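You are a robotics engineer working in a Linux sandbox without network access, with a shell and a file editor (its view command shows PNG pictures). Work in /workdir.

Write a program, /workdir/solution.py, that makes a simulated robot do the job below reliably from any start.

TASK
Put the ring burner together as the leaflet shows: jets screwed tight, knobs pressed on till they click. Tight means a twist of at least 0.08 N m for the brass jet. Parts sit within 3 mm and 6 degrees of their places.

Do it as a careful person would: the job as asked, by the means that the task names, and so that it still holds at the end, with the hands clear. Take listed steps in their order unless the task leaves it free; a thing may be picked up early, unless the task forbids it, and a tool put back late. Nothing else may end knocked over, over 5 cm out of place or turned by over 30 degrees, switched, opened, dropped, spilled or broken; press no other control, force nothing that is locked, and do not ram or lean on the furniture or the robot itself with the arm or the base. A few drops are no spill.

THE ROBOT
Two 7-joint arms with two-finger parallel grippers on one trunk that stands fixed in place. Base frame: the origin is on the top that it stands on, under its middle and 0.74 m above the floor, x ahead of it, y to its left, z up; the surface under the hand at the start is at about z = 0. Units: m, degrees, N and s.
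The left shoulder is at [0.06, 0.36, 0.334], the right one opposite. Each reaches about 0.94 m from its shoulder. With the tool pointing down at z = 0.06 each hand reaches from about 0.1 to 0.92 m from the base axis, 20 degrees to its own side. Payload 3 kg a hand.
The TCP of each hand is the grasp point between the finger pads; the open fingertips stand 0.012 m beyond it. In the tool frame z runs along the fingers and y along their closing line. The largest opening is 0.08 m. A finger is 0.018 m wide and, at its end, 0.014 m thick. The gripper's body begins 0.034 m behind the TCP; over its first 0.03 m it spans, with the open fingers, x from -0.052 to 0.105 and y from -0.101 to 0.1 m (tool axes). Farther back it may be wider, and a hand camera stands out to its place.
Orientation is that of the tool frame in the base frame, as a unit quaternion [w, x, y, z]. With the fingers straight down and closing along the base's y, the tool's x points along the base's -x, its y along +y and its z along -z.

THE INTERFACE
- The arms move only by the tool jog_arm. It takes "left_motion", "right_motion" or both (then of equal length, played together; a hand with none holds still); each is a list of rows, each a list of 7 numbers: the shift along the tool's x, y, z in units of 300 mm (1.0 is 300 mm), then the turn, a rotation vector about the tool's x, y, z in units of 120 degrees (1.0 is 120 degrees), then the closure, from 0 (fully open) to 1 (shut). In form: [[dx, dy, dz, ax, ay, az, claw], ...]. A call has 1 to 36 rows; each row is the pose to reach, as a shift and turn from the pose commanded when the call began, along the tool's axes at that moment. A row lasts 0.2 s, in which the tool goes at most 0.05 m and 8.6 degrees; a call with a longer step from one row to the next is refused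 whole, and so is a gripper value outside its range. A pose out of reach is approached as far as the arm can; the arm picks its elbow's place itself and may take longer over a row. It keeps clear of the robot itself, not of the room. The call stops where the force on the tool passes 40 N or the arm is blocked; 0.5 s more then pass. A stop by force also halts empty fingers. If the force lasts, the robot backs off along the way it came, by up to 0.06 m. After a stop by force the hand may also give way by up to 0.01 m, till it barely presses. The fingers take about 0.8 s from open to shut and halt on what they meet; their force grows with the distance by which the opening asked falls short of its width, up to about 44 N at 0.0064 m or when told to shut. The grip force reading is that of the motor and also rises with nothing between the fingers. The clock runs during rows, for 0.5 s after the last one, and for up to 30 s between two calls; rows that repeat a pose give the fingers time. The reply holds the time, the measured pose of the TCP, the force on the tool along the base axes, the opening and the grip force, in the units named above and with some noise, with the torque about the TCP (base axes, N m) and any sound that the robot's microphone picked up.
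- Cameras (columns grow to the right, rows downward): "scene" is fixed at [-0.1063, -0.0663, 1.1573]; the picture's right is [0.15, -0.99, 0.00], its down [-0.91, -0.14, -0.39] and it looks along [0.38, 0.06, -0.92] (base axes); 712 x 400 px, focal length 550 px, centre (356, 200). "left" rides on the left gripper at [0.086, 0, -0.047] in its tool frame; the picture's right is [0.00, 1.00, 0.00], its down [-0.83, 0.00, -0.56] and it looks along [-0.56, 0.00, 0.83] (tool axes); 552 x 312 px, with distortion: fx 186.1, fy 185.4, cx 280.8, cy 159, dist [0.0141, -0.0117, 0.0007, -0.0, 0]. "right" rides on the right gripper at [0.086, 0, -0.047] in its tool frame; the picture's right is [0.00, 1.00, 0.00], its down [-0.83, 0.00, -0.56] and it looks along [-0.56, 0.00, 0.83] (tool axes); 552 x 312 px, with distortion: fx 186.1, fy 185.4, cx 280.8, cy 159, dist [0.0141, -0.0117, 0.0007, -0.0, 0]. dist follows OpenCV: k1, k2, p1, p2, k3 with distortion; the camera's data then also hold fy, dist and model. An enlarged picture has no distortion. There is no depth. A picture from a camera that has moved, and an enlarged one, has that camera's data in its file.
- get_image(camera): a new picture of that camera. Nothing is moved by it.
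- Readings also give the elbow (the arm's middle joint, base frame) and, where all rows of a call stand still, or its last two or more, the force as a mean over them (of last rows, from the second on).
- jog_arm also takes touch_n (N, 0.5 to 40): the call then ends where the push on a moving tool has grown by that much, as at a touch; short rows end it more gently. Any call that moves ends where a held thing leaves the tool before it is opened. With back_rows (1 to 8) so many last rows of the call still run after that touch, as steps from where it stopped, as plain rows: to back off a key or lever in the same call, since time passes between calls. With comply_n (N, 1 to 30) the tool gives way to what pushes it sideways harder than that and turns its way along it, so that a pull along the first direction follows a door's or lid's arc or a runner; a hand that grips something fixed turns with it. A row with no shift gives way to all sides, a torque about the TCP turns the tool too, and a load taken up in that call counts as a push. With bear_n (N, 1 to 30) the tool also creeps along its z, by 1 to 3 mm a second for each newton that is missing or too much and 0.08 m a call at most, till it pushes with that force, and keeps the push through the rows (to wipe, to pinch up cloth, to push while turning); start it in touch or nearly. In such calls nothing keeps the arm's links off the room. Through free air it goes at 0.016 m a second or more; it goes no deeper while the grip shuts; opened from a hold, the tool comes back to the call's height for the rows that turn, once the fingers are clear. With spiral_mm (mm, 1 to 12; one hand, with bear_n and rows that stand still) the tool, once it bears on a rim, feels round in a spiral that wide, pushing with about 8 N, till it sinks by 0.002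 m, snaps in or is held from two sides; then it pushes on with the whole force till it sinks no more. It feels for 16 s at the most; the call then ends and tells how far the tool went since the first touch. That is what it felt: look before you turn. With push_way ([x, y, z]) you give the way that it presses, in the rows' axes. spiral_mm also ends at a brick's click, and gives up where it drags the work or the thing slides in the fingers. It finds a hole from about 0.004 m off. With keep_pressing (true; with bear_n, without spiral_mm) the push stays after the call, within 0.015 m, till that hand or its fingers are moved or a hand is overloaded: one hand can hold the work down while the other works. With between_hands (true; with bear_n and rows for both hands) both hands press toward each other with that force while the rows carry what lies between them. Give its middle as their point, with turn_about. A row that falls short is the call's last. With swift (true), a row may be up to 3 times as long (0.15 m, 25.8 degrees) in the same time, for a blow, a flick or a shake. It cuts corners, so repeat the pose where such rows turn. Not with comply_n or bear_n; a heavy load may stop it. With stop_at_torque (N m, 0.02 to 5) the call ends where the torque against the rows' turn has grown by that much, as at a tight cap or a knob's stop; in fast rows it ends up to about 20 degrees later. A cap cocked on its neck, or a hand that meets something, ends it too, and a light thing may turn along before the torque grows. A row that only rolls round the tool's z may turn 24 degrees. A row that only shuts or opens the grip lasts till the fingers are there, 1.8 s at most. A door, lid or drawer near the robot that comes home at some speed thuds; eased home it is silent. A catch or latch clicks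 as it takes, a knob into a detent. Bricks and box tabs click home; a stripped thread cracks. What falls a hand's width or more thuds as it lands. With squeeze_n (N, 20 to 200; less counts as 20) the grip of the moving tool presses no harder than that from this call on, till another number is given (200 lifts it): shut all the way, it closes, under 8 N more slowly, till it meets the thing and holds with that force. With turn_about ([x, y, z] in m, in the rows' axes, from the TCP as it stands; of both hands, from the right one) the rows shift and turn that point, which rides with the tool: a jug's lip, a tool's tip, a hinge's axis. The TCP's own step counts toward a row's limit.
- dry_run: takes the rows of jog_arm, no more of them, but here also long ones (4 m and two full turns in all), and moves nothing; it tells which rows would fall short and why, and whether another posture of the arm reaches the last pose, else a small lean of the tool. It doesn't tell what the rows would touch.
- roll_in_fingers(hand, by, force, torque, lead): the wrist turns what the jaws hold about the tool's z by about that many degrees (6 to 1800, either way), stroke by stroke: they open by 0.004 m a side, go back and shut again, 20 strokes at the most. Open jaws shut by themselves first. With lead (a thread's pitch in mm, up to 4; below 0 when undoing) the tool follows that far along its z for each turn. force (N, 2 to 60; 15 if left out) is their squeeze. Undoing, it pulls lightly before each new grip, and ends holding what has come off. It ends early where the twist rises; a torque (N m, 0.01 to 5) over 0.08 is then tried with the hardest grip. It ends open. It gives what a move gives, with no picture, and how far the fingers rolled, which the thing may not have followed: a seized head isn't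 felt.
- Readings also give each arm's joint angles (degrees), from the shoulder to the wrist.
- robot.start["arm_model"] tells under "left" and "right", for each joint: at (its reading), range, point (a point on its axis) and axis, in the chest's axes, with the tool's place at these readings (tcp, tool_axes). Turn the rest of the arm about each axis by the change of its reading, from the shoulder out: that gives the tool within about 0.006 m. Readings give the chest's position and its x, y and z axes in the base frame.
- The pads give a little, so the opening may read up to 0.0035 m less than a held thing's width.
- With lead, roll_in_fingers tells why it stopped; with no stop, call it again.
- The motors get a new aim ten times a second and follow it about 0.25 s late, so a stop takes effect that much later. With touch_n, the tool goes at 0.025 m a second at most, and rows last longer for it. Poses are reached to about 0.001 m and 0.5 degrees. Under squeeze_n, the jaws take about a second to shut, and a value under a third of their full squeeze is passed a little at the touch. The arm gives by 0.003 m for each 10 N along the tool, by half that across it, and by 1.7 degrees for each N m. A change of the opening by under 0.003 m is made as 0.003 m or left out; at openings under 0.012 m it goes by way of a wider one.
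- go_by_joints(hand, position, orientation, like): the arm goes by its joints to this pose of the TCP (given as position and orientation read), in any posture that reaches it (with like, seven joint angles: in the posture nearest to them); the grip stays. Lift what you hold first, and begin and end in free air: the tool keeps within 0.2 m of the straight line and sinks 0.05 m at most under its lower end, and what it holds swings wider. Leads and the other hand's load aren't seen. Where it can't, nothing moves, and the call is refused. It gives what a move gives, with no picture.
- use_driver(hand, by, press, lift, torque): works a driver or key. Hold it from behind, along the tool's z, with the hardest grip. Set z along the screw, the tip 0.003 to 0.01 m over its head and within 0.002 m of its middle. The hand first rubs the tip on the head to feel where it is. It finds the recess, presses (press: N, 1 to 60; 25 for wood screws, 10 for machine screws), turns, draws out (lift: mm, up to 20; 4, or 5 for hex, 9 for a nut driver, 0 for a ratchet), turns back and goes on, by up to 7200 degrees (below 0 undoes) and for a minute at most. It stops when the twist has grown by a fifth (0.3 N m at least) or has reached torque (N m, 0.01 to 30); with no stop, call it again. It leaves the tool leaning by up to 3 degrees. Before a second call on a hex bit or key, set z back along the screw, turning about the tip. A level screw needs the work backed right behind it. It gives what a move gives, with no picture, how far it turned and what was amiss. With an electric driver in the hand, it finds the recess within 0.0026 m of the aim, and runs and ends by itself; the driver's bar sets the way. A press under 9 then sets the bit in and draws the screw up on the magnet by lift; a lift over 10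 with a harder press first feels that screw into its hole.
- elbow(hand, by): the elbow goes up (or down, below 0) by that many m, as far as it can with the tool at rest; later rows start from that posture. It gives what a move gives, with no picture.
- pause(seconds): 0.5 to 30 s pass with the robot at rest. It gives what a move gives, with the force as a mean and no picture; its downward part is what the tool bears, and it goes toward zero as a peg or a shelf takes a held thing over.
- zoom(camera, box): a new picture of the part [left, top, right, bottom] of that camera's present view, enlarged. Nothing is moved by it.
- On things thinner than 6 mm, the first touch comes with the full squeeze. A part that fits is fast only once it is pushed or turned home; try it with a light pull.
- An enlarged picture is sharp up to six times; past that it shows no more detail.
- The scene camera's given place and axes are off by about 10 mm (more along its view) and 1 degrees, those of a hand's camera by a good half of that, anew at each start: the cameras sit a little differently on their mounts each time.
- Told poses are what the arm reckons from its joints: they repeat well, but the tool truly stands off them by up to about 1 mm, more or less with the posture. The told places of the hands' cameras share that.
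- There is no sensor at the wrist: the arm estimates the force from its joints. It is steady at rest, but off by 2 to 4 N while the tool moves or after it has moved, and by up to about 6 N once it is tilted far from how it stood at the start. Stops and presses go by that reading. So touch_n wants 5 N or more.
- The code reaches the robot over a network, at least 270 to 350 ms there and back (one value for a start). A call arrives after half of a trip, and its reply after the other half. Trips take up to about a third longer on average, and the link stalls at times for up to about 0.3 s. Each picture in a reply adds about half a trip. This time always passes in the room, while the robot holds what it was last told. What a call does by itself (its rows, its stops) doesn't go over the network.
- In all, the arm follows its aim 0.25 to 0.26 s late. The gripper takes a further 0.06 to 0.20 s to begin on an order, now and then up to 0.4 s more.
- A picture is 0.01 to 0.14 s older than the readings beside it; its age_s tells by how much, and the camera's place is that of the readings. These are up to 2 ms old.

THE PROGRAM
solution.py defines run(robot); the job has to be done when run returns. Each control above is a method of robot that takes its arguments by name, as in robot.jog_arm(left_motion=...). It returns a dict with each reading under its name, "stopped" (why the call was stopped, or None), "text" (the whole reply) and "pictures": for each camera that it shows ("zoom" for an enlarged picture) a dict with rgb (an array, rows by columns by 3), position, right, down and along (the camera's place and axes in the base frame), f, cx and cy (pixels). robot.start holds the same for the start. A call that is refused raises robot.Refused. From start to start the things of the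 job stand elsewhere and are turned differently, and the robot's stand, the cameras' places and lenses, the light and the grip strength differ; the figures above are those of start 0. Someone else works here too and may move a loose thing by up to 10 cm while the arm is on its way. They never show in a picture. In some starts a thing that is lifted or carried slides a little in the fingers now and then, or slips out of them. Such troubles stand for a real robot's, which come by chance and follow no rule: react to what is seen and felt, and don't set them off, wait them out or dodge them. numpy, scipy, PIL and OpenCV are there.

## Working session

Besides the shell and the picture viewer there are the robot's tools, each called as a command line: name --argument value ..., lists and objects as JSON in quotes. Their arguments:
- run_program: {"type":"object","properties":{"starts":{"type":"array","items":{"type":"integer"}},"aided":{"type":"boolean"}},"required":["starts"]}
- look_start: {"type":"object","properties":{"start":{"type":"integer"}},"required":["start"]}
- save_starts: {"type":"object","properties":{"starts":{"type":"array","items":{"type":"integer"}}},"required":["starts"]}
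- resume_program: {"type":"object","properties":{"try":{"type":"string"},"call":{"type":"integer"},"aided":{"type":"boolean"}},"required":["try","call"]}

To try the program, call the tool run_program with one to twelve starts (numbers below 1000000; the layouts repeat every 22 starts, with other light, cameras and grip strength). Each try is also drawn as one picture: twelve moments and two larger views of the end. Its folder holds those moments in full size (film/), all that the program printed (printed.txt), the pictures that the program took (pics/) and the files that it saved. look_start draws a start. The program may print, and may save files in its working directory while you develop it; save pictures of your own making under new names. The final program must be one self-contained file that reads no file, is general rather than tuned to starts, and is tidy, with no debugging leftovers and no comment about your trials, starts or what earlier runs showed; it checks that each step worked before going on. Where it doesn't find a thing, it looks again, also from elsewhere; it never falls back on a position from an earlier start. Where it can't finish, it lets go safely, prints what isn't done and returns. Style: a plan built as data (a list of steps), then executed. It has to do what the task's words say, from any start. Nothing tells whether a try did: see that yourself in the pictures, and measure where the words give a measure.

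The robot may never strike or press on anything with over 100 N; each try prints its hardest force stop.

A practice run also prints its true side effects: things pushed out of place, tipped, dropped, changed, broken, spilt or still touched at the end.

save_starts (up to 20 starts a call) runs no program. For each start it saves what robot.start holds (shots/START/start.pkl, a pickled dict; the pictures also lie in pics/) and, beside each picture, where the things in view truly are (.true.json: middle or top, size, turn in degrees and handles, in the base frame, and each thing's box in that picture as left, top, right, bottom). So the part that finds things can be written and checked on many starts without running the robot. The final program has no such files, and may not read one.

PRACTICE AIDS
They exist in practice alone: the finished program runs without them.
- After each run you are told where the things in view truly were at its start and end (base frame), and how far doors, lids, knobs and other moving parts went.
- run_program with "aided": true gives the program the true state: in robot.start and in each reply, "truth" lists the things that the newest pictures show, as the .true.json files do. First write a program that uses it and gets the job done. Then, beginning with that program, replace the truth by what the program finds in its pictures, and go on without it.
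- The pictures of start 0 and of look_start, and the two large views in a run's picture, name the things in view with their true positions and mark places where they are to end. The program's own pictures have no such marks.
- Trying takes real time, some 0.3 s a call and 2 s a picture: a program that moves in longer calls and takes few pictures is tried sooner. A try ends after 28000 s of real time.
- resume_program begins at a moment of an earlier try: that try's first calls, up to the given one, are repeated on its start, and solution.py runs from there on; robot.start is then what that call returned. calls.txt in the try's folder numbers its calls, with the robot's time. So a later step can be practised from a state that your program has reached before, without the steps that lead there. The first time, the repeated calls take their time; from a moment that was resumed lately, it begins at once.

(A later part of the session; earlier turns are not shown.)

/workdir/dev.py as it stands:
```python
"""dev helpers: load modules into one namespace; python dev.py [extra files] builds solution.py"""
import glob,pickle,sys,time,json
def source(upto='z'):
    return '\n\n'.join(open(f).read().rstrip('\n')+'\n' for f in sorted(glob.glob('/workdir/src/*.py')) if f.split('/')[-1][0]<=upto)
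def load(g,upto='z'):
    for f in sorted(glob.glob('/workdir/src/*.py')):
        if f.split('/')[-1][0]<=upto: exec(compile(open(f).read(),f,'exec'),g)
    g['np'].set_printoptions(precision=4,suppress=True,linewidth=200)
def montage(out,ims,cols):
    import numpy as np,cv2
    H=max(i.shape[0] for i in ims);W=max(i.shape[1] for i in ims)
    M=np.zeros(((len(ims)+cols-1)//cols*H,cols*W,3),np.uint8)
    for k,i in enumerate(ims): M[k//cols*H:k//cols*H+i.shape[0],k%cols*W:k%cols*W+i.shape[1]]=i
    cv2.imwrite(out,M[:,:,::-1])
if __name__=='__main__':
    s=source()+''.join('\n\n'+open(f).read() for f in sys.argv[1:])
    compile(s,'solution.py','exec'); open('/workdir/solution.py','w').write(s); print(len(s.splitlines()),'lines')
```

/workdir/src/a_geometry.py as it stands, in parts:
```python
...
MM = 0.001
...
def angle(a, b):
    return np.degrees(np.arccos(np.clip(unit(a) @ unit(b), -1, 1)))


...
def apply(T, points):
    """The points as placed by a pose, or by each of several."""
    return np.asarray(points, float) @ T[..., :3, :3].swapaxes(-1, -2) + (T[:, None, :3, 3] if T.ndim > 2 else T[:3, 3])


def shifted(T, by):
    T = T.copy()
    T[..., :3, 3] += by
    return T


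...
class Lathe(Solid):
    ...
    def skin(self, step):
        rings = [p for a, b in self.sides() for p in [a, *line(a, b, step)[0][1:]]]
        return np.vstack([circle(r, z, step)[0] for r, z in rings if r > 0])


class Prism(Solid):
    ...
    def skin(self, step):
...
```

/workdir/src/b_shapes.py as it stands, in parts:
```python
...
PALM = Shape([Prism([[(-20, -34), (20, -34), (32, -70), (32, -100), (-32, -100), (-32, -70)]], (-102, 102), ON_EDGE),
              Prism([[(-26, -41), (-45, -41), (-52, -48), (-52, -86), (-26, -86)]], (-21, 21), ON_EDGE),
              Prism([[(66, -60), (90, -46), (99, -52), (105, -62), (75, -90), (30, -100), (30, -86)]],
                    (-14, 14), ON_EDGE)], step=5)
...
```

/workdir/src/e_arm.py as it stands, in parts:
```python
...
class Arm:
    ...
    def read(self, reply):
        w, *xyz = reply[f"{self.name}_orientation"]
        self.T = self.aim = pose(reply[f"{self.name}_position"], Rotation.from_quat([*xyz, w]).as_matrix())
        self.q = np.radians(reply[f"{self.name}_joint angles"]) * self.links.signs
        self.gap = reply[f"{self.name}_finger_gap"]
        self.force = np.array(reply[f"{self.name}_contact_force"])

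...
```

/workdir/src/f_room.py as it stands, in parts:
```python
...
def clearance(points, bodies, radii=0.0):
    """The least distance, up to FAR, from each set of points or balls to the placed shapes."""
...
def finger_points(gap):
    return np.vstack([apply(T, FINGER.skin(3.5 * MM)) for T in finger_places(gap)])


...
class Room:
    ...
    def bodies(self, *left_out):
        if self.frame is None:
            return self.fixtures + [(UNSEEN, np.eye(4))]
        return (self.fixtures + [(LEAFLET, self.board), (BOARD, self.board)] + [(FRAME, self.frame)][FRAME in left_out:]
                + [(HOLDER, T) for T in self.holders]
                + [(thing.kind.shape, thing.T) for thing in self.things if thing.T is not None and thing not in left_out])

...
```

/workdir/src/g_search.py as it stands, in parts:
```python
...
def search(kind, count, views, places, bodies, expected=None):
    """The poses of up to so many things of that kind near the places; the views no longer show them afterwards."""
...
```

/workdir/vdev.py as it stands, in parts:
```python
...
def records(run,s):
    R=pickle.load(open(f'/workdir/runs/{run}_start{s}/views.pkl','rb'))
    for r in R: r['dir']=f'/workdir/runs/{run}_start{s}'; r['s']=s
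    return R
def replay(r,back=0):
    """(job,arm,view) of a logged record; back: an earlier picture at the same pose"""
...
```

```bash
cd /workdir && cat > tmp/t22.py <<'E'
exec(open('/workdir/vdev.py').read())
run=sys.argv[1]
for s in map(int,sys.argv[2:]):
    r=records(run,s)[0]; fy=r['frame'][1,3]
    print(s,len(r['things']),' | '.join(f"({T[0,3]*1000:.0f} {(T[1,3]-fy)*1000:.0f} {T[2,3]*1000:.0f}) t{angle(T[:3,2],Z):.0f} y{np.degrees(np.arctan2(T[1,0],T[0,0])):.0f}" for k,T,f in r['things'] if k=='pan support' and T is not None))
E
python tmp/t22.py 018 22 23 24 25 26 27 28 29 30 31 32; for s in 22 26 28 23; do echo == $s; W=150 ./lg 018 $s | awk '/> fit_part/{on=index($0,"pan")} on' | grep "spot\|fit_part\|!\|take_stock" | head -34; done
```

```text
22 19 (288 -265 10) t1 y-0 | (288 -312 10) t0 y-0 | (288 -361 10) t1 y-0 | (289 -409 10) t1 y-0
23 19 (289 -363 9) t1 y0 | (292 -410 9) t1 y1 | (292 -265 10) t1 y0 | (292 -313 10) t1 y1
24 19 (290 -267 10) t2 y-0 | (290 -313 9) t0 y-0 | (292 -409 11) t1 y0 | (290 -361 10) t0 y-0
25 19 (289 -411 11) t1 y0 | (289 -363 11) t1 y-0 | (291 -264 10) t1 y-0 | (291 -314 10) t1 y0
26 19 (290 -265 9) t1 y-0 | (290 -312 9) t1 y0 | (292 -409 10) t1 y-0 | (290 -360 10) t1 y-0
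27 19 (291 -410 11) t1 y0 | (291 -363 11) t2 y-0 | (291 -264 10) t1 y0 | (290 -312 9) t1 y0
28 19 (289 -266 10) t1 y-0 | (289 -313 10) t0 y-0 | (289 -362 10) t1 y-0 | (289 -408 10) t0 y0
29 19 (291 -360 10) t0 y0 | (291 -411 10) t2 y0 | (290 -264 10) t1 y0 | (290 -312 10) t1 y0
30 19 (290 -364 10) t2 y0 | (291 -411 10) t1 y0 | (291 -265 10) t0 y0 | (292 -313 10) t1 y1
31 19 (289 -265 10) t0 y-1 | (288 -312 9) t1 y-1 | (290 -360 10) t1 y-1 | (290 -409 10) t1 y-0
32 19 (288 -266 9) t0 y-0 | (288 -313 9) t1 y-0 | (288 -361 10) t1 y-0 | (291 -410 11) t1 y0
== 22
748 1603.4 > fit_part pan support 1
755 1625.0 = spot (291.5 -300.6 10.5) t0.1 err (1.7 -0.7 0.5) true tilt 0
776 1660.4 > fit_part pan support 2
780 1673.6 = spot (291.8 -348.1 10.8) t0.2 err (2.0 -0.3 0.8) true tilt 0
801 1706.5 > fit_part pan support 3
805 1719.2 = spot (291.8 -396.2 10.9) t0.1 err (2.0 -0.4 0.8) true tilt 0
826 1750.8 > fit_part pan support 4
832 1772.0 = spot (289.9 -444.1 10.0) t0.1 no truth near
836 1782.3 = spot (299.6 -443.9 11.0) t0.1 err (9.9 0.2 1.0) true tilt 0
841 1794.3 = spot (254.1 -447.7 9.9) t0.0 err (-16.0 -24.4 -0.2) true tilt 0
841 1794.3 ! the fingers can't get at that pan support
841 1794.3 < cpu fit_part 10
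841 1794.3 > fit_part pan support 4
841 1794.3 ! the fingers can't get at a pan support
841 1794.3 > fit_part pan support 4
841 1794.3 > take_stock
877 1844.0 < cpu take_stock 25
882 1881.3 = spot (288.6 -444.2 10.5) t0.4 err (-0.8 0.1 0.7) true tilt 0
903 1914.5 < cpu fit_part 29
== 26
650 1473.5 > fit_part pan support 1
654 1483.3 = spot (290.5 -596.1 10.0) t0.2 err (-0.1 -0.1 0.1) true tilt 0
654 1483.3 ! the fingers can't get at that pan support
654 1483.3 > fit_part pan support 1
658 1496.3 = spot (292.6 -644.1 10.5) t0.3 err (1.7 -0.1 0.4) true tilt 0
679 1530.0 > fit_part pan support 2
684 1548.8 = spot (292.3 -596.4 10.1) t0.2 err (1.4 -0.5 0.0) true tilt 0
712 1591.5 > fit_part pan support 3
716 1604.7 = spot (292.4 -547.8 10.2) t0.4 err (1.4 0.1 0.1) true tilt 0
737 1636.3 > fit_part pan support 4
737 1636.3 ! the fingers can't get at a pan support
737 1636.3 > fit_part pan support 4
737 1636.3 > take_stock
772 1682.5 < cpu take_stock 20
776 1711.9 = spot (292.2 -500.6 10.2) t0.4 err (1.3 -0.4 0.2) true tilt 0
797 1743.0 < cpu fit_part 22
== 28
577 1224.5 > fit_part pan support 1
584 1246.7 = spot (289.5 -300.6 10.0) t0.6 err (-0.8 -0.3 0.2) true tilt 0
605 1282.7 > fit_part pan support 2
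609 1295.7 = spot (250.3 -347.6 10.4) t0.3 err (1.0 0.4 0.4) true tilt 0
613 1305.2 = spot (290.0 -348.2 10.3) t0.1 err (-0.7 -0.3 0.3) true tilt 0
617 1314.9 = spot (290.8 -347.6 10.6) t0.0 err (0.0 0.2 0.6) true tilt 0
638 1347.9 > fit_part pan support 3
642 1360.8 = spot (290.1 -395.9 10.1) t0.4 err (-0.3 -0.0 0.2) true tilt 0
663 1393.6 > fit_part pan support 4
670 1413.6 = spot (252.9 -443.5 10.1) t0.1 err (-37.4 -3.5 0.1) true tilt 0
674 1423.9 = spot (290.8 -443.6 9.9) t0.3 err (-0.1 0.5 -0.2) true tilt 0
676 1427.5 = spot (267.3 -443.9 10.0) t0.2 err (17.8 3.7 -0.0) true tilt 0
680 1436.7 = spot (245.0 -443.7 10.9) t0.0 err (-4.2 0.2 0.9) true tilt 0
684 1444.7 = spot (288.6 -443.5 11.1) t0.2 err (-2.0 0.6 1.2) true tilt 0
688 1453.9 = spot (267.5 -443.7 10.0) t0.2 err (18.0 3.6 0.0) true tilt 0
688 1453.9 ! the pan support is not seen the same way twice
688 1453.9 < cpu fit_part 10
688 1453.9 > fit_part pan support 4
692 1462.9 = spot (243.0 -443.4 11.1) t0.0 err (-6.3 0.6 1.1) true tilt 0
696 1470.6 = spot (289.9 -443.7 10.9) t0.1 err (-0.8 0.4 0.9) true tilt 0
698 1476.0 = spot (288.5 -443.6 10.6) t0.6 err (-1.8 0.5 0.8) true tilt 0
== 23
524 1151.8 > fit_part pan support 1
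529 1163.8 = spot (291.3 -399.1 9.8) t0.3 err (0.2 0.7 -0.3) true tilt 0
550 1198.8 > fit_part pan support 2
557 1221.0 = spot (291.4 -544.5 9.9) t0.6 err (0.1 -0.4 -0.3) true tilt 0
564 1235.2 ! the pan support slipped out of the fingers
564 1235.2 ! the pan support slipped out of the fingers
564 1235.2 > fit_part pan support 2
564 1235.2 > take_stock
667 1413.2 < cpu take_stock 97
671 1453.9 = spot (291.2 -496.4 9.7) t0.5 err (0.0 -0.5 -0.5) true tilt 0
692 1489.4 < cpu fit_part 100
692 1489.4 > fit_part pan support 3
696 1502.2 = spot (289.9 -448.4 9.5) t0.3 err (-0.6 -0.3 -0.4) true tilt 0
717 1533.5 > fit_part pan support 4
717 1533.5 > take_stock
820 1702.2 < cpu take_stock 85
820 1702.2 ! no pan support was found
820 1702.2 < cpu fit_part 85
820 1702.2 > fit_part pan support 4
820 1702.2 > take_stock
922 1906.5 < cpu take_stock 100
922 1906.5 ! no pan support was found
922 1906.5 < cpu fit_part 100
922 1906.5 > fit_part pan support 4
922 1906.5 > take_stock
1024 2114.0 < cpu take_stock 101
1024 2114.0 ! no pan support was found
1024 2114.0 < cpu fit_part 101
1024 2114.0 > fit_part pan support 4
1024 2114.0 > take_stock
1126 2318.6 < cpu take_stock 97
1126 2318.6 ! no pan support was found
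1126 2318.6 < cpu fit_part 97
1126 2318.6 > fit_part pan support 4
```

```bash
cd /workdir && W=150 ./sec 018 24 "right knob" 400 | grep "plan\|= spot\|= held\|!\|set_down\|bring" | head -60
```

```text
640 1412.2 = plan right cost 17.7 final (178.6 -585.8 23.5) tilt 13 gap 44 q [-75, -1, 12, 167, 4, 32, -40]
644 1433.5 = spot (182.7 -583.8 7.4) t24.9 
649 1443.6 > bring right knob
649 1443.6 > set_down
650 1443.6 = held (-6.5 -0.9 16.6) [ 32.3 1. -47.3] 
654 1456.1 = held (-5.3 -1.0 16.8) [ 32. 1.1 -47.5] 
660 1466.0 = spot (240.1 -119.4 10.5) t4.1 
660 1466.0 = plan left cost 9.5 final (240.5 -120.3 24.4) tilt 4 gap 44 q [-69, 22, 0, 131, 0, 31, -1]
668 1484.4 = spot (238.6 -119.7 10.8) t0.1 
673 1494.4 > bring right knob
677 1502.0 = held (-0.1 -0.7 13.9) [ 1.8 0.5 -57.3] 
677 1502.0 > set_down
678 1502.0 = held (0.5 -0.6 13.7) [ 1.6 0.3 -57.3] 
682 1513.5 = held (-0.2 -0.7 13.9) [ 1.4 -0.1 -57.3] 
688 1523.7 = spot (239.8 -41.0 10.9) t0.2 
688 1523.7 = plan left cost 3.2 final (239.8 -41.0 24.9) tilt 0 gap 44 q [-65, 13, 0, 148, 0, 19, 9]
689 1523.7 = spot (239.8 -40.9 10.9) t0.2 
694 1536.4 > bring right knob
698 1544.2 = held (1.1 -0.0 14.1) [ 1.5 0.1 -57.3] 
698 1544.2 > set_down
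699 1544.2 = held (1.4 0.1 13.9) [ 1.5 0. -57.3] 
703 1555.6 = held (0.2 -0.8 13.6) [ 1.5 -0.1 -57.3] 
709 1565.8 = spot (239.2 -41.9 11.0) t0.1 
709 1565.8 = plan left cost 3.3 final (239.2 -42.0 25.0) tilt 0 gap 44 q [-66, 13, 0, 148, 0, 19, 9]
710 1565.8 = spot (239.2 -42.0 10.8) t0.1 
716 1579.8 > bring right knob
720 1587.6 = held (1.3 0.2 13.9) [ 1.6 0.1 -57.3] 
720 1587.6 > set_down
721 1587.6 = held (1.7 0.3 13.8) [ 1.5 -0. -57.3] 
725 1598.9 = held (0.5 -0.7 13.5) [ 1.5 -0. -57.3] 
731 1608.8 = spot (239.6 -42.0 11.1) t0.1 
731 1608.8 = plan left cost 3.3 final (239.6 -42.0 25.1) tilt 0 gap 44 q [-66, 13, 0, 148, 0, 19, 9]
732 1608.8 = spot (239.6 -42.0 11.0) t0.2 
738 1622.1 > bring right knob
742 1629.9 = held (-0.1 -0.1 14.6) [ 2.1 0.3 -57.3] 
742 1629.9 > set_down
743 1629.9 = held (-0.2 -0.1 14.7) [ 2.2 0.3 -57.3] 
747 1640.9 = held (-0.1 -0.2 14.2) [ 1.8 -0.4 -57.3] 
753 1650.5 = spot (238.8 -40.0 10.7) t0.2 
753 1650.5 = plan left cost 3.4 final (238.8 -40.0 24.7) tilt -0 gap 44 q [-66, 13, 0, 149, 0, 18, 9]
754 1650.5 = spot (238.9 -40.0 10.7) t0.3 
760 1664.0 > bring right knob
764 1671.7 = held (-0.1 0.6 14.3) [ 2.1 -0.3 -57.3] 
764 1671.7 > set_down
765 1671.7 = held (-0.1 0.6 14.3) [ 2.2 -0.3 -57.3] 
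769 1682.9 = held (0.6 -0.5 13.6) [ 1.5 0.2 -57.3] 
775 1693.7 = spot (238.6 -40.7 10.9) t0.1 
775 1693.7 ! the knob can't be got into a grip that seats it
775 1693.7 = plan left cost 4.2 final (238.6 -40.7 24.9) tilt 0 gap 44 q [-65, 13, 0, 149, 0, 19, -6]
780 1703.5 = spot (238.5 -40.7 10.6) t0.1 
785 1713.1 > bring right knob
789 1720.5 = held (0.1 0.1 14.1) [ 1.4 0. -57.3] 
789 1720.5 > set_down
790 1720.5 = held (0.3 -0.0 13.9) [ 1.3 0.1 -57.3] 
794 1731.9 = held (-0.3 -0.5 13.4) [ 1.1 -0.2 -57.3] 
800 1741.5 = spot (239.2 -41.8 10.8) t0.1 
800 1741.5 = plan left cost 3.3 final (239.2 -41.8 24.8) tilt 0 gap 44 q [-66, 13, 0, 149, 0, 19, 39]
801 1741.5 = spot (239.3 -41.8 10.7) t0.2 
807 1755.0 > bring right knob
811 1763.5 = held (1.1 -0.8 14.1) [ 1.6 1.1 -57.3] 
```

```bash
cd /workdir && for s in 22 24 25 28; do echo == $s; W=170 ./lg 018 $s | grep -B2 -A1 "REFUSED" | grep -v "^--" | sed 's/go_by_joints it found no way there; nothing moved//' | head -16; done; for s in 2{2,3,4,5,6,7,8,9} 3{0,1,2}; do grep -c REFUSED runs/018_start$s/log.txt; done | tr '\n' ' '
```

```text
== 22
348 879.4 . jog_ r 3 (380.5 -103.0 183.0) t0 F [0, 2, 1] g43.0 
349 880.6 . jog_ r 1 (380.5 -103.0 182.7) t0 F [1, 1, 1] g54.2 
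350 880.6 REFUSED  [67, 25, 12, 108, -8, 48, -65]
351 883.0 . go_b r (335.4 91.2 191.1) t2 F [0, 0, 3] g54.2 q46,9,13,131,-5,41,-58 off6 
352 883.0 REFUSED  [67, 25, 12, 108, -8, 48, -65]
353 884.8 . go_b r (274.7 182.4 189.2) t2 F [1, 1, 0] g54.2 q56,17,14,119,-8,45,-61 off1 
354 884.8 REFUSED  [67, 25, 12, 108, -8, 48, -65]
355 886.4 . go_b r (235.6 223.3 186.8) t1 F [1, 2, 3] g54.2 q58,22,16,113,-10,47,-62 off3 
356 886.4 REFUSED  [67, 25, 12, 108, -8, 48, -65]
356 886.4 ! go_by_joints was refused: it found no way there; nothing moved
== 24
318 834.4 . go_b r (571.6 -479.8 325.7) t13 F [2, -2, 0] g53.7 q37,-1,-46,120,-14,66,-10 off4 
319 837.4 . go_b r (434.6 1.1 235.6) t25 F [1, 0, -1] g53.7 q52,14,-4,112,-11,76,-22 off1 
320 837.4 REFUSED  [67, 32, 10, 93, -10, 73, -26]
321 839.1 . go_b r (355.9 131.5 213.2) t22 F [2, -2, -1] g53.7 q59,23,4,102,-11,75,-23 off1 
322 839.1 REFUSED  [67, 32, 10, 93, -10, 73, -26]
323 840.9 . go_b r (300.5 187.9 200.4) t20 F [2, 0, -1] g53.7 q62,28,8,98,-11,74,-24 off1 
324 840.9 REFUSED  [67, 32, 10, 93, -10, 73, -26]
325 842.5 . go_b r (270.1 212.8 193.5) t19 F [3, 0, 0] g53.7 q64,30,10,95,-11,74,-24 off1 
326 842.5 REFUSED  [67, 32, 10, 93, -10, 73, -26]
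326 842.5 ! go_by_joints was refused: it found no way there; nothing moved
326 842.5 > fit_part middle collar
326 842.5 = plan right cost 7.2 final (235.6 222.1 24.6) tilt 13 gap 54 q [67, 42, 9, 93, -12, 63, -54]
327 842.5 REFUSED  [67, 32, 10, 92, -10, 74, -56]
328 850.1 . go_b r (253.4 225.3 193.2) t19 F [4, -2, -1] g53.7 q63,31,13,94,-12,74,-39 off3 
329 850.1 REFUSED  [67, 32, 10, 92, -10, 74, -56]
330 852.5 . go_b r (244.2 231.6 192.6) t18 F [1, -1, -1] g53.7 q62,32,15,93,-13,75,-46 off3 
== 25
144 363.0 = held (6.2 -0.6 17.5) [-37.7 -1.5 -43.1] no truth near
145 367.4 . jog_ r 7 (464.7 -288.3 185.7) t49 F [1, 2, 1] g16.0 
146 367.4 REFUSED  [-40, 14, 70, 133, 49, 50, -71]
147 370.4 . go_b r (483.6 -155.2 203.9) t50 F [2, 1, 1] g16.0 q-75,19,89,145,54,39,-9 off1 
424 1045.3 . jog_ r 3 (379.3 -203.5 182.4) t1 F [1, 0, 0] g50.6 
425 1046.8 . jog_ r 1 (379.4 -203.4 182.2) t1 F [1, 0, 0] g53.6 
426 1046.8 REFUSED  [51, 35, 30, 96, -21, 54, -46]
427 1049.1 . go_b r (381.4 57.6 192.1) t5 F [1, 0, 1] g53.6 q39,9,14,130,-10,44,-48 off1 
428 1049.1 REFUSED  [51, 35, 30, 96, -21, 54, -46]
429 1051.1 . go_b r (313.8 189.5 185.8) t4 F [0, -1, 0] g53.6 q45,22,22,113,-16,50,-47 off0 
430 1051.1 REFUSED  [51, 35, 30, 96, -21, 54, -46]
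431 1053.5 . go_b r (269.2 246.2 183.4) t2 F [0, 0, 0] g53.6 q48,29,26,105,-19,52,-46 off0 
432 1053.5 REFUSED  [51, 35, 30, 96, -21, 54, -46]
432 1053.5 ! go_by_joints was refused: it found no way there; nothing moved
432 1053.5 > fit_part left collar
432 1053.5 = plan right cost 4.4 final (219.6 297.1 25.5) tilt 0 gap 54 q [54, 45, 25, 96, -25, 45, -74]
== 28
267 669.1 . jog_ r 3 (379.9 -34.7 181.5) t0 F [2, -1, 1] g43.2 
268 670.7 . jog_ r 1 (380.0 -34.5 181.4) t0 F [2, -1, 1] g46.3 
269 670.7 REFUSED  [65, 30, 14, 100, -10, 51, -66]
270 673.0 . go_b r (326.2 141.6 186.9) t2 F [0, -1, 0] g46.3 q52,15,10,122,-6,44,-55 off3 
271 673.0 REFUSED  [65, 30, 14, 100, -10, 51, -66]
272 675.5 . go_b r (272.4 220.1 185.6) t1 F [2, -1, 2] g46.3 q56,23,15,111,-9,47,-60 off2 
273 675.5 REFUSED  [65, 30, 14, 100, -10, 51, -66]
274 677.1 . go_b r (240.3 255.5 184.0) t1 F [1, 0, 1] g46.3 q58,27,17,105,-11,50,-63 off2 
275 677.1 REFUSED  [65, 30, 14, 100, -10, 51, -66]
275 677.1 ! go_by_joints was refused: it found no way there; nothing moved
275 677.1 > fit_part right tube
275 677.1 = plan right cost 6.2 final (203.3 288.0 53.2) tilt 0 gap 46 q [66, 37, 13, 100, -12, 44, -95]
276 677.1 REFUSED  [65, 30, 14, 100, -10, 51, -96]
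277 679.8 . go_b r (223.1 271.2 183.1) t1 F [2, -2, 1] g46.3 q60,29,17,103,-11,51,-79 off2 
278 679.8 REFUSED  [65, 30, 14, 100, -10, 51, -96]
279 679.8 REFUSED  [63, 29, 16, 101, -11, 51, -88]
4 0 11 14 3 0 8 2 1 0 2 
```

```bash
cd /workdir && cat > tmp/t23.py <<'E'
exec(open('/workdir/vdev.py').read())
run,s=sys.argv[1],int(sys.argv[2]); seen=set()
for r in records(run,s):
    if r['tag']!='seat' or not r['held']: continue
    job,arm,v=replay(r); room=job.room; kind=arm.held.kind
    H=arm.held_at; P=arm.T@H; final=shifted(arm.T,r['pose'][:3,3]-P[:3,3]+kind.stop*MM*Z); gap=arm.gap+(kind.slack+1)*MM
    b=room.bodies(); f=finger_points(gap)
    c=lambda p:[round(float(clearance(apply(shifted(final,h*MM*Z),p),b))*1000,1) for h in (0,10,25,45)]
    print(r['n'],kind.name,arm.name[0],f't{angle(final[:3,2],-Z):.0f}','palm',c(PALM.skin(10*MM)),'fingers',c(f))
E
python tmp/t23.py 018 27; python tmp/t23.py 018 24 | tail -3;  python tmp/t23.py 018 30 | tail -2; W=210 ./sec 018 29 "right knob" 60 | grep "jog_.*\(bear\|stopped\)\|= \|!" ; W=210 ./sec 018 32 "left knob" 60 | grep "jog_.*\(bear\|stopped\)\|= \|!"
```

```text
117 jet r t0 palm [40.0, 40.0, 40.0, 40.0] fingers [3.2, 9.0, 22.0, 40.0]
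171 jet l t0 palm [14.3, 24.3, 39.3, 40.0] fingers [2.3, 8.2, 21.1, 36.9]
226 jet r t0 palm [22.9, 30.1, 40.0, 40.0] fingers [2.3, 8.3, 21.2, 39.7]
253 tube r t0 palm [39.4, 40.0, 40.0, 40.0] fingers [14.3, 19.4, 31.5, 40.0]
279 tube r t0 palm [20.8, 30.8, 40.0, 40.0] fingers [13.0, 17.5, 28.6, 40.0]
357 tube r t0 palm [29.1, 39.1, 40.0, 40.0] fingers [14.9, 19.9, 28.8, 40.0]
383 collar r t0 palm [4.8, 14.9, 29.9, 40.0] fingers [7.0, 7.0, 7.0, 11.9]
410 collar r t0 palm [5.6, 15.7, 30.7, 40.0] fingers [5.8, 5.8, 5.8, 11.1]
437 collar r t15 palm [6.4, 16.1, 31.0, 40.0] fingers [7.0, 7.0, 7.0, 13.1]
464 cup r t15 palm [36.1, 40.0, 40.0, 40.0] fingers [5.6, 10.5, 23.2, 40.0]
492 burner ring l t0 palm [32.7, 40.0, 40.0, 40.0] fingers [2.2, 2.2, 12.5, 32.6]
521 flame ring r t0 palm [40.0, 40.0, 40.0, 40.0] fingers [2.9, 12.8, 27.7, 40.0]
547 flame cap r t0 palm [37.2, 40.0, 40.0, 40.0] fingers [-0.2, 6.1, 18.4, 38.4]
578 pan support l t0 palm [40.0, 40.0, 40.0, 40.0] fingers [18.2, 23.8, 33.6, 40.0]
606 pan support r t15 palm [40.0, 40.0, 40.0, 40.0] fingers [17.9, 24.0, 37.8, 40.0]
632 pan support r t15 palm [40.0, 40.0, 40.0, 40.0] fingers [14.0, 20.8, 35.6, 40.0]
657 pan support r t30 palm [40.0, 40.0, 40.0, 40.0] fingers [16.8, 24.9, 38.0, 40.0]
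686 knob l t0 palm [5.1, 7.8, 12.8, 18.9] fingers [8.8, 14.7, 21.9, 32.9]
716 knob l t0 palm [5.9, 8.0, 13.4, 18.9] fingers [8.7, 14.4, 19.2, 31.6]
630 pan support r t15 palm [40.0, 40.0, 40.0, 40.0] fingers [14.1, 20.9, 35.6, 40.0]
1336 knob l t0 palm [6.4, 12.6, 22.4, 27.8] fingers [10.5, 16.4, 23.1, 40.0]
1393 knob l t0 palm [6.8, 9.0, 14.4, 20.5] fingers [9.4, 15.2, 20.0, 33.1]
660 knob l t25 palm [13.3, 15.4, 22.5, 24.6] fingers [9.3, 15.5, 22.6, 26.2]
1274 knob l t0 palm [5.0, 10.2, 15.3, 21.3] fingers [9.2, 14.8, 19.3, 32.5]
635 1368.1 = plan left cost 10.1 final (150.2 -224.1 20.0) tilt -15 gap 44 q [-65, 29, -14, 130, -1, 9, 29]
642 1387.1 = spot (149.7 -225.1 0.2) t0.2 
652 1405.5 = held (4.2 -0.5 18.2) [-12.4 -0.4 -55.9] 
654 1405.5 = frame share 0.35/438
654 1405.5 = seat off (0.6 0.1 -0.5)
658 1414.0 . jog_ l 13 {'bear_n': 10, 'push_way': [0.22, 0.01, 0.98]} (238.7 -169.2 71.6) t12 F [-1, 2, 9] g31.8 
659 1417.1 . jog_ l 11 {'bear_n': 20, 'push_way': [0.22, 0.01, 0.98]} (238.7 -169.2 71.5) t13 F [-2, 6, 18] g31.8 
660 1420.1 . jog_ l 11 {'bear_n': 30, 'push_way': [0.22, 0.01, 0.98]} (238.7 -169.3 71.3) t13 F [-3, 10, 30] g32.0 
661 1423.1 . jog_ l 11 {'bear_n': 30, 'push_way': [0.22, 0.01, 0.98]} (238.7 -169.4 71.2) t13 F [-4, 11, 30] g32.0 
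662 1425.6 . jog_ l 11 (238.2 -169.3 71.6) t13 F [-2, 2, 3] g31.5 stopped in row 9 (left hand): the force on the tool passed its limit at 41 N stops so far: 1, the hardest at 41 N stopped in row 9 (left hand): 
663 1428.6 . jog_ l 11 {'bear_n': 6, 'push_way': [0.22, 0.01, 0.98]} (238.2 -169.3 71.5) t13 F [-1, 2, 4] g31.5 stops so far: 1, the hardest at 41 N
666 1433.4 ! the right knob did not click
666 1433.4 = plan left cost 5.4 final (237.9 -169.9 66.8) tilt -0 gap 44 q [-72, 20, 1, 126, 0, 33, -72]
671 1439.7 = spot (236.6 -169.5 49.1) t0.2 
676 1450.8 . jog_ l 8 {'bear_n': 10, 'push_way': [-0.0, 0.0, 1.0]} (236.8 -169.3 63.2) t0 F [-1, 5, 10] g32.3 stops so far: 1, the hardest at 41 N
677 1453.8 . jog_ l 11 {'bear_n': 20, 'push_way': [-0.0, -0.0, 1.0]} (236.8 -169.4 62.3) t0 F [-3, 9, 20] g32.1 stops so far: 1, the hardest at 41 N
678 1456.8 . jog_ l 11 {'bear_n': 30, 'push_way': [-0.0, -0.0, 1.0]} (236.7 -168.9 57.4) t0 F [-3, 16, 30] g31.5 heard: snap stops so far: 1, the hardest at 41 N
679 1459.8 . jog_ l 11 {'bear_n': 6, 'push_way': [0.0, -0.0, 1.0]} (236.7 -168.9 57.4) t0 F [0, 5, 6] g31.5 stops so far: 1, the hardest at 41 N
684 1464.9 = frame share 0.33/402
684 1464.9 = seat off (0.2 -0.6 0.4)
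685 1464.9 = check (-0.4 -0.3 0.9) (237.3 -169.6 46.9) t0.4 
720 1577.5 = plan right cost 21.6 final (155.3 -459.4 17.2) tilt 45 gap 44 q [-44, 9, -2, 164, 0, 53, 0]
727 1598.4 = spot (153.4 -456.4 1.2) t0.2 
733 1608.2 = held (-8.6 -0.5 15.1) [ 41.3 -0.8 -39.7] 
737 1619.2 = held (-8.8 0.3 15.7) [ 40.7 -0.5 -40.4] 
743 1628.6 = spot (239.2 -79.6 11.3) t0.0 
743 1628.6 = plan left cost 4.6 final (239.2 -79.6 25.3) tilt 0 gap 44 q [-68, 16, 0, 142, 0, 22, 37]
751 1645.6 = spot (240.2 -77.1 10.8) t0.1 
760 1663.0 = held (-0.4 1.3 13.7) [ -0. -0.1 -57.3] 
762 1663.0 = frame share 0.44/361
762 1663.0 = seat off (1.0 0.2 -0.9)
766 1671.9 . jog_ l 13 {'bear_n': 10, 'push_way': [0.0, 0.0, 1.0]} (237.8 -202.2 70.5) t0 F [0, 1, 11] g31.4 
767 1674.9 . jog_ l 11 {'bear_n': 10, 'push_way': [0.0, 0.0, 1.0]} (237.7 -202.2 70.1) t0 F [1, 4, 12] g31.4 
768 1677.6 . jog_ l 6 {'bear_n': 10, 'push_way': [0.0, -0.0, 1.0], 'spiral_mm': 3} (236.2 -201.3 63.1) t1 F [0, -1, 2] g31.4 stopped in row 6 (left hand): it sank and bears again, or is held from two sides; the
769 1680.7 . jog_ l 11 {'bear_n': 20, 'push_way': [0.02, 0.02, 1.0]} (236.3 -201.2 60.8) t2 F [-1, 8, 20] g31.4 
770 1683.7 . jog_ l 11 {'bear_n': 30, 'push_way': [0.02, 0.02, 1.0]} (236.2 -201.3 60.7) t2 F [-3, 13, 30] g31.4 
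771 1686.8 . jog_ l 11 {'bear_n': 30, 'push_way': [0.03, 0.02, 1.0]} (236.2 -201.5 60.6) t2 F [-3, 13, 29] g31.4 
772 1688.3 . jog_ l 10 (236.3 -201.4 61.5) t2 F [3, -1, 4] g31.4 stopped in row 4 (left hand): the force on the tool passed its limit at 41 N stops so far: 1, the hardest at 41 N stopped in row 4 (left hand): t
773 1691.4 . jog_ l 11 {'bear_n': 6, 'push_way': [0.03, 0.02, 1.0]} (236.2 -201.8 60.9) t2 F [1, 1, 5] g31.4 stops so far: 1, the hardest at 41 N
```

```bash
cd /workdir && for s in 2{2,3,4,5,6,7,8,9} 3{0,1,2}; do echo -n "$s: "; W=200 ./lg 018 $s | awk '/> fit_part/{on=index($0,"knob")} on' | grep "bear_n\|lower" | python -c "
import sys,re
for l in sys.stdin:
    if 'lower' in l: print(' ||',end=''); continue
    m=re.search(r\"jog_ (.) \d+ \{'bear_n': (\d+).*?\} \(\S+ \S+ (\S+)\) t(\d+)\",l); print(f' {m[1] if m[2]==\"10\" else \"\"}{m[2]}{\"s\" if \"spiral\" in l else \"\"}:{m[3]}'+(f't{m[4]}' if m[2]=='10' else '')+('*' if 'snap' in l else ''),end='')
print()"; done; cat runs/018_start*/log.txt | grep -o "frame share [0-9.]*" | awk '{printf "%.1f\n",$3-0.05}' | sort | uniq -c; grep -c follow_frame runs/018_start*/log.txt | tr '\n' ' '; grep -h "frame moved True" runs/018_start*/log.txt
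```

```text
22:  || l10:62.0t0 20:61.7 30:60.5* 6:60.5 || r10:64.0t13 20:62.6* 6:62.6
23:  || l10:70.8t1 l10:70.8t1 l10s:62.0t1 20:60.7* 6:60.7 || l10:71.3t0 l10:71.2t0 l10s:61.6t1 20:60.5* 6:60.5
24:  || l10:71.0t2 l10:62.2t2 20:62.0 30:60.6* 6:60.6 || l10:62.2t2 20:61.8 30:60.9* 6:60.9
25:  || l10:71.8t0 l10:71.7t0 l10s:62.0t0 20:60.8* 6:60.8 || l10:71.1t0 l10:71.1t0 l10s:60.6t1 6:60.6
26:  || l10:66.5t0 20:65.5* 6:65.5 || l10:61.9t1 20:61.6 30:60.9* 6:60.9
27:  || l10:61.6t1 20:60.6* 6:60.6 || l10:70.5t0 l10:70.5t0 l10s:61.8t0 20:61.4 30:60.4* 6:60.5
28:  || l10:61.7t1 20:61.5 30:60.5* 6:60.5 || l10:61.5t12* 6:61.5
29:  || l10:71.6t12 20:71.5 30:71.3 30:71.2 6:71.5 || l10:63.2t0 20:62.3 30:57.4* 6:57.4 || l10:61.7t2 20:60.7* 6:60.7
30:  || l10:73.8t25 l10:73.7t25 l10s:64.7t25 20:64.3 30:63.5* 6:63.5 || l10:61.9t2 20:60.7* 6:60.7
31:  || l10:61.5t1 20:60.4* 6:60.5 || l10:62.9t12 20:61.7* 6:61.7
32:  || l10:74.2t0 l10:74.1t0 l10s:65.9t1 20:65.4 30:60.4* 6:60.5 || l10:70.5t0 l10:70.1t0 l10s:63.1t1 20:60.8 30:60.7 30:60.6 6:60.9 || l10:65.8t1 20:65.7 30:60.3* 6:60.4
      3 0.2
     54 0.3
    120 0.4
    183 0.5
     49 0.6
      4 0.7
runs/018_start22/log.txt:4 runs/018_start23/log.txt:10 runs/018_start24/log.txt:0 runs/018_start25/log.txt:0 runs/018_start26/log.txt:3 runs/018_start27/log.txt:0 runs/018_start28/log.txt:1 runs/018_start29/log.txt:1 runs/018_start30/log.txt:0 runs/018_start31/log.txt:0 runs/018_start32/log.txt:0 
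```

```bash
cd /workdir && W=150 ./sec 018 23 "left knob" 100 | grep -v "go_b" | cut -c1-150 | head -44; W=150 ./sec 018 32 "flame ring" 100 | grep "= \|bear\|!"; W=150 ./sec 018 31 "burner ring" 100 | grep "= \|bear\|!"
```

```text
1568 3240.3 > fit_part left knob
1568 3240.3 = plan left cost 22.6 final (179.4 -319.4 23.3) tilt -28 gap 44 q [-39, 50, -39, 105, -1, 26, 99]
1569 3248.5 . jog_ l 3 (235.5 -170.4 182.4) t0 F [1, -2, 0] g40.8 
1570 3250.0 . jog_ l 1 (235.6 -170.5 182.2) t0 F [1, -2, 0] g43.7 
1573 3259.2 . jog_ l 9 (200.5 -302.7 71.2) t30 F [0, -2, 0] g43.7 
1576 3268.4 . jog_ l 6 (200.7 -302.3 189.8) t30 F [0, -2, 0] g43.7 
1577 3269.8 . jog_ l 1 (200.7 -302.4 190.0) t30 F [0, -2, 0] g79.8 
1580 3275.4 = spot (183.0 -319.7 6.8) t24.6 
1581 3278.1 . jog_ l 1 (281.8 -262.1 196.2) t30 F [1, -1, 0] g43.7 
1584 3286.5 . jog_ l 9 (201.1 -303.3 71.3) t30 F [0, -1, 0] g43.7 
1584 3286.5 > grasp
1585 3287.7 . jog_ l 2 (201.4 -300.6 71.3) t24 F [2, -1, 1] g43.7 
1587 3289.0 . jog_ l 1 (201.1 -300.9 71.5) t25 F [1, -1, 1] g43.7 
1588 3290.1 . jog_ l 1 (201.1 -300.9 71.5) t25 F [2, -1, 1] g43.7 
1588 3290.1 ! the fingers did not get round the knob
1588 3290.1 ! the fingers did not get round the knob
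1588 3290.1 < cpu fit_part 12
1588 3290.1 > fit_part left knob
1588 3290.1 = plan left cost 27.6 final (179.8 -317.3 23.6) tilt -28 gap 44 q [-38, 49, -39, 110, -1, 17, 95]
1591 3304.7 . jog_ l 6 (201.6 -300.6 190.3) t24 F [0, -3, 0] g43.7 
1592 3306.1 . jog_ l 1 (201.7 -300.5 190.2) t24 F [0, -3, 0] g79.8 
1595 3311.6 = spot (183.3 -319.5 6.8) t24.6 
1595 3311.6 < cpu spot 8
1596 3314.3 . jog_ l 1 (283.6 -259.6 196.3) t30 F [-2, -3, 0] g43.7 
1599 3322.7 . jog_ l 10 (198.9 -296.9 71.3) t31 F [1, -2, 0] g43.7 
1599 3322.7 > grasp
1600 3323.7 . jog_ l 1 (198.9 -296.7 71.0) t31 F [0, -2, 0] g43.7 
1602 3325.1 . jog_ l 1 (199.1 -296.6 70.9) t31 F [0, -2, 0] g43.7 
1603 3326.1 . jog_ l 1 (199.1 -296.6 70.9) t31 F [1, -2, 0] g43.7 
1603 3326.1 ! the fingers did not get round the knob
1603 3326.1 ! the fingers did not get round the knob
1603 3326.1 < cpu fit_part 13
1603 3326.1 > fit_part left knob
1603 3326.1 = plan left cost 29.3 final (178.1 -319.2 32.1) tilt -35 gap 44 q [-44, 61, -37, 76, 0, 65, 114]
1604 3332.9 . jog_ l 7 (199.7 -296.2 192.0) t31 F [1, -1, 1] g43.7 
1606 3337.6 . jog_ l 9 (210.0 -320.6 77.0) t36 F [0, -1, 0] g43.7 
1609 3345.9 . jog_ l 6 (210.4 -320.1 185.6) t35 F [1, -1, -1] g43.7 
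1610 3347.4 . jog_ l 1 (210.3 -320.1 185.3) t36 F [0, -1, -1] g79.8 
1613 3353.4 = spot (183.3 -319.4 6.9) t25.1 
1614 3356.0 . jog_ l 1 (284.4 -259.1 196.2) t30 F [0, 0, -1] g43.7 
1617 3364.6 . jog_ l 9 (210.2 -320.4 76.5) t35 F [-1, 2, 0] g43.7 
1617 3364.6 > grasp
1618 3365.6 . jog_ l 1 (210.1 -320.3 77.0) t35 F [0, 1, 0] g43.7 
1620 3368.9 . jog_ l 11 {'touch_n': 10} (178.0 -319.1 32.3) t35 F [0, -1, 2] g43.7 
480 1123.7 = plan right cost 3.4 final (520.4 -676.2 26.0) tilt 0 gap 55 q [-35, 26, 0, 125, 0, 30, -50]
488 1141.3 = spot (503.3 -610.2 9.9) t0.1 err (-0.8 -0.2 -0.2) true tilt 0
497 1157.2 = held (-0.0 67.8 19.1) [ 0. 1.9 -57.3] err (-1.1 -0.1 -0.1) true tilt 2
499 1157.2 = frame share 0.55/165
499 1157.2 = seat off (0.3 -2.3 -0.6)
503 1166.1 . jog_ r 10 {'bear_n': 10, 'push_way': [-0.0, -0.03, 1.0]} (447.0 -219.3 114.4) t2 F [2, 0, 4] g44.6 
508 1171.5 = frame share 0.48/261
508 1171.5 = seat off (-2.7 -0.7 -0.6)
515 1183.6 ! the flame ring does not sit right
515 1183.6 = check (0.7 -2.1 0.3) (380.4 -236.9 97.7) t0.2 err (-1.6 -0.9 0.6) true tilt 0
515 1183.6 ! the flame ring does not sit right
515 1183.6 = plan right cost 3.2 final (439.2 -202.6 116.1) tilt 0 gap 55 q [19, -6, 3, 154, 1, 33, 81]
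519 1189.1 = spot (380.5 -237.0 97.4) t0.0 err (-1.5 -1.0 0.3) true tilt 0
524 1199.5 . jog_ r 7 {'bear_n': 10, 'push_way': [0.0, 0.0, 1.0]} (440.3 -202.7 114.1) t0 F [-1, -2, 9] g44.2 
529 1204.7 = frame share 0.50/365
529 1204.7 = seat off (-0.6 -1.8 0.6)
530 1204.7 = check (0.7 -2.1 0.2) (380.4 -236.9 97.6) t0.1 err (-0.6 -0.8 0.5) true tilt 0
476 1120.4 = plan left cost 4.7 final (513.6 402.5 27.6) tilt 1 gap 55 q [2, 14, 3, 145, 1, 22, 36]
482 1135.1 = spot (478.2 342.8 8.7) t0.6 err (0.2 0.8 -1.3) true tilt 0
492 1153.2 = held (0.2 -68.2 14.7) [ 0.6 0.3 -57.3] err (0.4 0.8 0.7) true tilt 0
494 1153.2 = frame share 0.46/373
494 1153.2 = seat off (1.0 0.3 0.4)
500 1164.2 . jog_ l 11 {'bear_n': 10, 'push_way': [-0.01, -0.0, 1.0]} (429.7 -82.5 96.2) t0 F [-5, 2, 5] g44.5 
505 1169.8 = frame share 0.51/270
505 1169.8 = seat off (1.1 0.8 -0.2)
506 1169.8 = check (0.7 1.4 -0.1) (379.9 -33.1 85.3) t0.7 err (-2.0 2.0 15.3) true tilt 17
```

```bash
cd /workdir && cat > tmp/t24.py <<'E'
import pickle,sys,numpy as np
run=sys.argv[1]
N={'mixing tube':'T','copper air collar':'c','burner ring':'BR','centre burner cup':'cup','brass flame ring':'FR','brass flame cap':'cap'}
for s in map(int,sys.argv[2:]):
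    R=pickle.load(open(f'/workdir/runs/{run}_start{s}/views.pkl','rb')); last={}; F=None
    for r in R:
        for t in r['truth']:
            if not isinstance(t,dict): continue
            if t['name']=='burner frame': F=np.array(t['centre'])+[0.0185,0,0]
            if t['name'] in N and F is not None:
                d=(np.array(t['centre'])-F)[:2]*1000; k=int(round(d[1]/68)); d[1]-=68*k
                if np.hypot(*d)<8 and t['centre'][2]<0.108: last[N[t['name']]+('' if len(N[t['name']])>1 else str(k))]=(d,t['tilt'])
    print(s,F.round(4),' '.join(f'{k}({d[0]:.1f},{d[1]:.1f})' +(f't{t}' if t else '') for k,(d,t) in last.items()))
print(R[-1]['truth'][0])
E
python tmp/t24.py 018 22 23 24 25 26 27 28 29 30 31 32; for s in 22 28 32; do W=150 ./lg 018 $s | awk '/> fit_part/{n=$0; on=($0~/cup|cap|ring|middle tube/)} on' | grep "fit_part\|= held\|seat off\|= check" | cut -d' ' -f3- | cut -c1-100; done
```

```text
22 [ 0.3805 -0.035   0.041 ] T0(0.5,0.0) T-1(-0.5,0.0) T1(-0.5,-1.0) c0(0.5,-1.0) c-1(-0.5,1.0) c1(-0.5,-1.0) cup(0.5,0.0) BR(-1.5,-1.0) FR(-1.5,-1.0) cap(1.5,1.0)
23 [ 0.3805 -0.135   0.041 ] T0(-0.5,-1.0) T-1(0.5,-1.0) T1(-0.5,-1.0) c0(-0.5,-1.0) c-1(0.5,0.0) c1(-0.5,-2.0) cup(-0.5,-1.0) BR(0.5,-1.0) FR(0.5,-2.0) cap(0.5,-2.0)
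24 [ 0.3805 -0.235   0.041 ] T0(-1.5,-1.0) T-1(-0.5,0.0) T1(-0.5,-1.0) c0(-1.5,-1.0) c-1(-1.5,0.0) c1(-0.5,-1.0) cup(-1.5,-1.0) BR(-0.5,-1.0) FR(0.5,-1.0) cap(-0.5,-1.0)
25 [ 0.3805 -0.135   0.041 ] T0(-1.5,0.0) T-1(0.5,0.0) T1(-0.5,1.0) c0(-0.5,0.0) c-1(0.5,0.0) c1(-0.5,0.0) cup(-1.5,0.0) BR(0.5,1.0) FR(-0.5,0.0) cap(-1.5,1.0)
26 [ 0.3805 -0.235   0.041 ] T0(-0.5,-1.0) T-1(-0.5,-1.0) T1(0.5,-1.0) c0(-0.5,0.0) c-1(-0.5,-1.0) c1(0.5,-1.0) cup(-0.5,-1.0) BR(-0.5,-2.0) FR(-0.5,-2.0) cap(-0.5,0.0)
27 [ 0.3805 -0.135   0.041 ] T0(0.5,0.0) T-1(-0.5,0.0) T1(-0.5,1.0) c0(0.5,0.0) c-1(-0.5,-1.0) c1(0.5,1.0) cup(0.5,1.0) BR(-0.5,0.0) FR(0.5,1.0) cap(1.5,1.0)
28 [ 0.3805 -0.035   0.041 ] T0(-0.5,0.0) T-1(-0.5,0.0) T1(-0.5,0.0) c0(-0.5,-1.0) c-1(-0.5,-1.0) c1(-0.5,1.0) cup(-0.5,1.0) BR(-0.5,0.0) FR(-0.5,0.0) cap(-0.5,2.0)
29 [ 0.3805 -0.135   0.041 ] T0(0.5,0.0) T-1(0.5,0.0) T1(-0.5,1.0) c0(0.5,-1.0) c-1(-0.5,1.0) c1(-0.5,1.0) cup(1.5,0.0) BR(0.5,0.0) FR(1.5,0.0) cap(1.5,0.0)
30 [ 0.3795 -0.135   0.041 ] T0(0.5,-1.0) T-1(-0.5,0.0) T1(-0.5,0.0) c0(1.5,-1.0) c-1(-0.5,0.0) c1(-0.5,0.0) cup(1.5,1.0) BR(-0.5,0.0) FR(-1.5,-1.0) cap(1.5,0.0)
31 [ 0.3805 -0.035   0.041 ] T0(-0.5,0.0) T-1(-0.5,0.0) c0(-0.5,0.0) c-1(-0.5,0.0) c1(0.5,1.0) cup(-1.5,2.0)t2 BR(-0.5,3.0)t16 FR(-0.5,7.0)t16 cap(-0.5,3.0)t2
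32 [ 0.3805 -0.235   0.041 ] T0(-0.5,-1.0) T-1(0.5,-1.0) T1(-0.5,-1.0) c0(-0.5,-1.0) c-1(0.5,-1.0) c1(-0.5,-0.0) cup(-0.5,-2.0) BR(0.5,-2.0) FR(-0.5,-2.0) cap(-0.5,-3.0)
{'name': 'burner frame', 'centre': [0.362, -0.235, 0.041], 'size': [0.256, 0.293, 0.062], 'yaw': -90.0, 'tilt': 0, 'foot_top_z': [0.01, 0.072]}
> fit_part middle tube
= held (0.8 1.0 41.6) [ 0.8 0. -57.3] err (-0.8 0.9 -0.1) true tilt 0
= seat off (-0.7 0.9 -0.5)
= seat off (-0.5 0.8 -0.4)
= check (-0.1 1.4 -0.3) (379.7 -33.6 29.7) t0.0 err (-0.2 0.3 -1.0) true tilt 0
> fit_part cup
= held (0.5 1.2 13.5) [ 0.3 0.1 -57.3] err (-0.9 0.7 0.3) true tilt 0
= seat off (-0.2 0.1 0.0)
= seat off (-0.1 0.4 -0.5)
= check (0.5 0.9 -0.3) (380.4 -34.2 85.1) t0.3 err (-0.6 0.8 -0.3) true tilt 0
> fit_part burner ring
= held (0.4 68.0 16.6) [ 0.7 0.5 -57.3] err (0.5 -0.4 -0.6) true tilt 1
= seat off (0.4 -0.4 -0.4)
= seat off (0.8 -0.7 -0.6)
= check (-0.3 -1.3 -0.8) (379.6 -36.3 84.6) t0.9 err (0.7 -0.4 -0.4) true tilt 0
> fit_part flame ring
= held (-0.7 68.0 16.9) [ -0.2 0.3 -57.3] err (-1.0 0.4 -0.2) true tilt 0
= seat off (-1.3 -0.8 -0.8)
= seat off (-0.9 -0.4 0.0)
= check (-1.4 -0.8 0.1) (378.4 -35.9 97.5) t0.0 err (-0.6 0.1 0.4) true tilt 0
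> fit_part flame cap
> fit_part flame cap
= held (0.8 0.9 16.6) [ -0.4 -0.1 -57.3] err (-0.3 0.7 1.1) true tilt 0
= seat off (1.0 0.8 -0.2)
= seat off (0.5 0.8 -0.2)
= check (0.9 1.7 0.0) (380.8 -33.3 97.7) t0.1 err (-0.2 0.7 0.5) true tilt 0
< cpu fit_part 29
> fit_part middle tube
= held (-0.9 0.6 41.9) [ 0.2 -0.1 -57.3] err (-1.0 0.1 0.0) true tilt 1
= seat off (-0.5 0.4 -0.2)
= seat off (-0.5 0.3 -0.2)
= check (-0.5 0.8 -0.0) (379.1 -34.0 30.0) t0.2 err (-0.8 0.9 -0.7) true tilt 0
> fit_part cup
= held (0.4 0.8 14.1) [ 0.1 -0. -57.3] err (-0.7 1.2 0.0) true tilt 0
= seat off (-1.0 0.1 -0.5)
= seat off (-1.1 0.7 0.2)
= check (-0.7 0.8 -0.4) (379.0 -33.9 85.0) t0.1 err (-1.0 1.0 -0.3) true tilt 0
> fit_part burner ring
= held (0.8 -67.4 15.7) [ 0.1 0.6 -57.3] err (0.8 -0.2 -0.2) true tilt 1
= seat off (0.2 0.3 -0.4)
= seat off (-0.3 0.5 0.1)
= check (0.9 -0.4 0.0) (380.6 -35.1 85.4) t0.4 err (0.5 -0.1 0.4) true tilt 0
> fit_part flame ring
= held (-0.3 67.9 20.4) [ 0.3 2.2 -57.3] err (-1.1 0.8 -0.1) true tilt 2
= seat off (-0.4 0.3 -0.3)
= seat off (-0.2 0.4 2.6)
= check (-0.2 0.6 2.2) (379.5 -34.2 99.6) t2.0 err (-1.3 0.7 2.5) true tilt 0
> fit_part flame cap
= held (-0.3 0.7 16.9) [ -0.6 -0.1 -57.3] err (-0.8 -0.1 1.4) true tilt 0
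= seat off (-1.0 1.8 -0.3)
= seat off (-1.0 1.5 -0.1)
= check (-0.5 2.4 0.2) (379.1 -32.3 97.9) t0.2 err (-0.9 0.7 0.7) true tilt 0
> fit_part middle tube
= held (0.8 0.3 43.2) [ -0.1 0.1 -57.3] err (-1.0 0.1 -1.2) true tilt 0
= seat off (-0.4 -0.6 -0.3)
= seat off (-0.5 -0.4 -0.3)
= check (0.0 -0.6 -0.2) (379.7 -235.4 29.8) t0.3 err (-1.3 -0.5 -0.9) true tilt 0
> fit_part cup
= held (-0.0 -0.3 15.3) [ -0.9 -0.2 -57.3] err (-0.5 0.2 -0.0) true tilt 1
= seat off (0.8 0.6 -0.2)
= seat off (0.9 0.5 -0.2)
= check (1.4 -0.0 -0.0) (381.1 -234.8 85.4) t0.5 err (0.1 1.2 0.0) true tilt 0
> fit_part burner ring
= held (0.8 67.3 17.6) [ 0.2 -0.1 -57.3] err (0.5 0.6 -0.5) true tilt 0
= seat off (0.8 -0.3 -0.2)
= seat off (0.7 -0.8 -0.4)
= check (0.7 -1.1 -0.4) (380.4 -235.9 85.0) t0.3 err (-0.5 0.1 -0.0) true tilt 0
> fit_part flame ring
= held (-0.0 67.8 19.1) [ 0. 1.9 -57.3] err (-1.1 -0.1 -0.1) true tilt 2
= seat off (0.3 -2.3 -0.6)
= seat off (-2.7 -0.7 -0.6)
= check (0.7 -2.1 0.3) (380.4 -236.9 97.7) t0.2 err (-1.6 -0.9 0.6) true tilt 0
> fit_part flame ring
= seat off (-0.6 -1.8 0.6)
= check (0.7 -2.1 0.2) (380.4 -236.9 97.6) t0.1 err (-0.6 -0.8 0.5) true tilt 0
> fit_part flame cap
= held (0.4 -0.1 18.1) [ -0.5 0.3 -57.3] err (-0.3 1.3 0.8) true tilt 0
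= seat off (-0.1 -0.5 -0.3)
= seat off (0.1 -0.6 -0.1)
= check (0.6 -1.7 0.3) (380.3 -236.5 98.0) t0.2 err (0.4 0.5 0.8) true tilt 0
```

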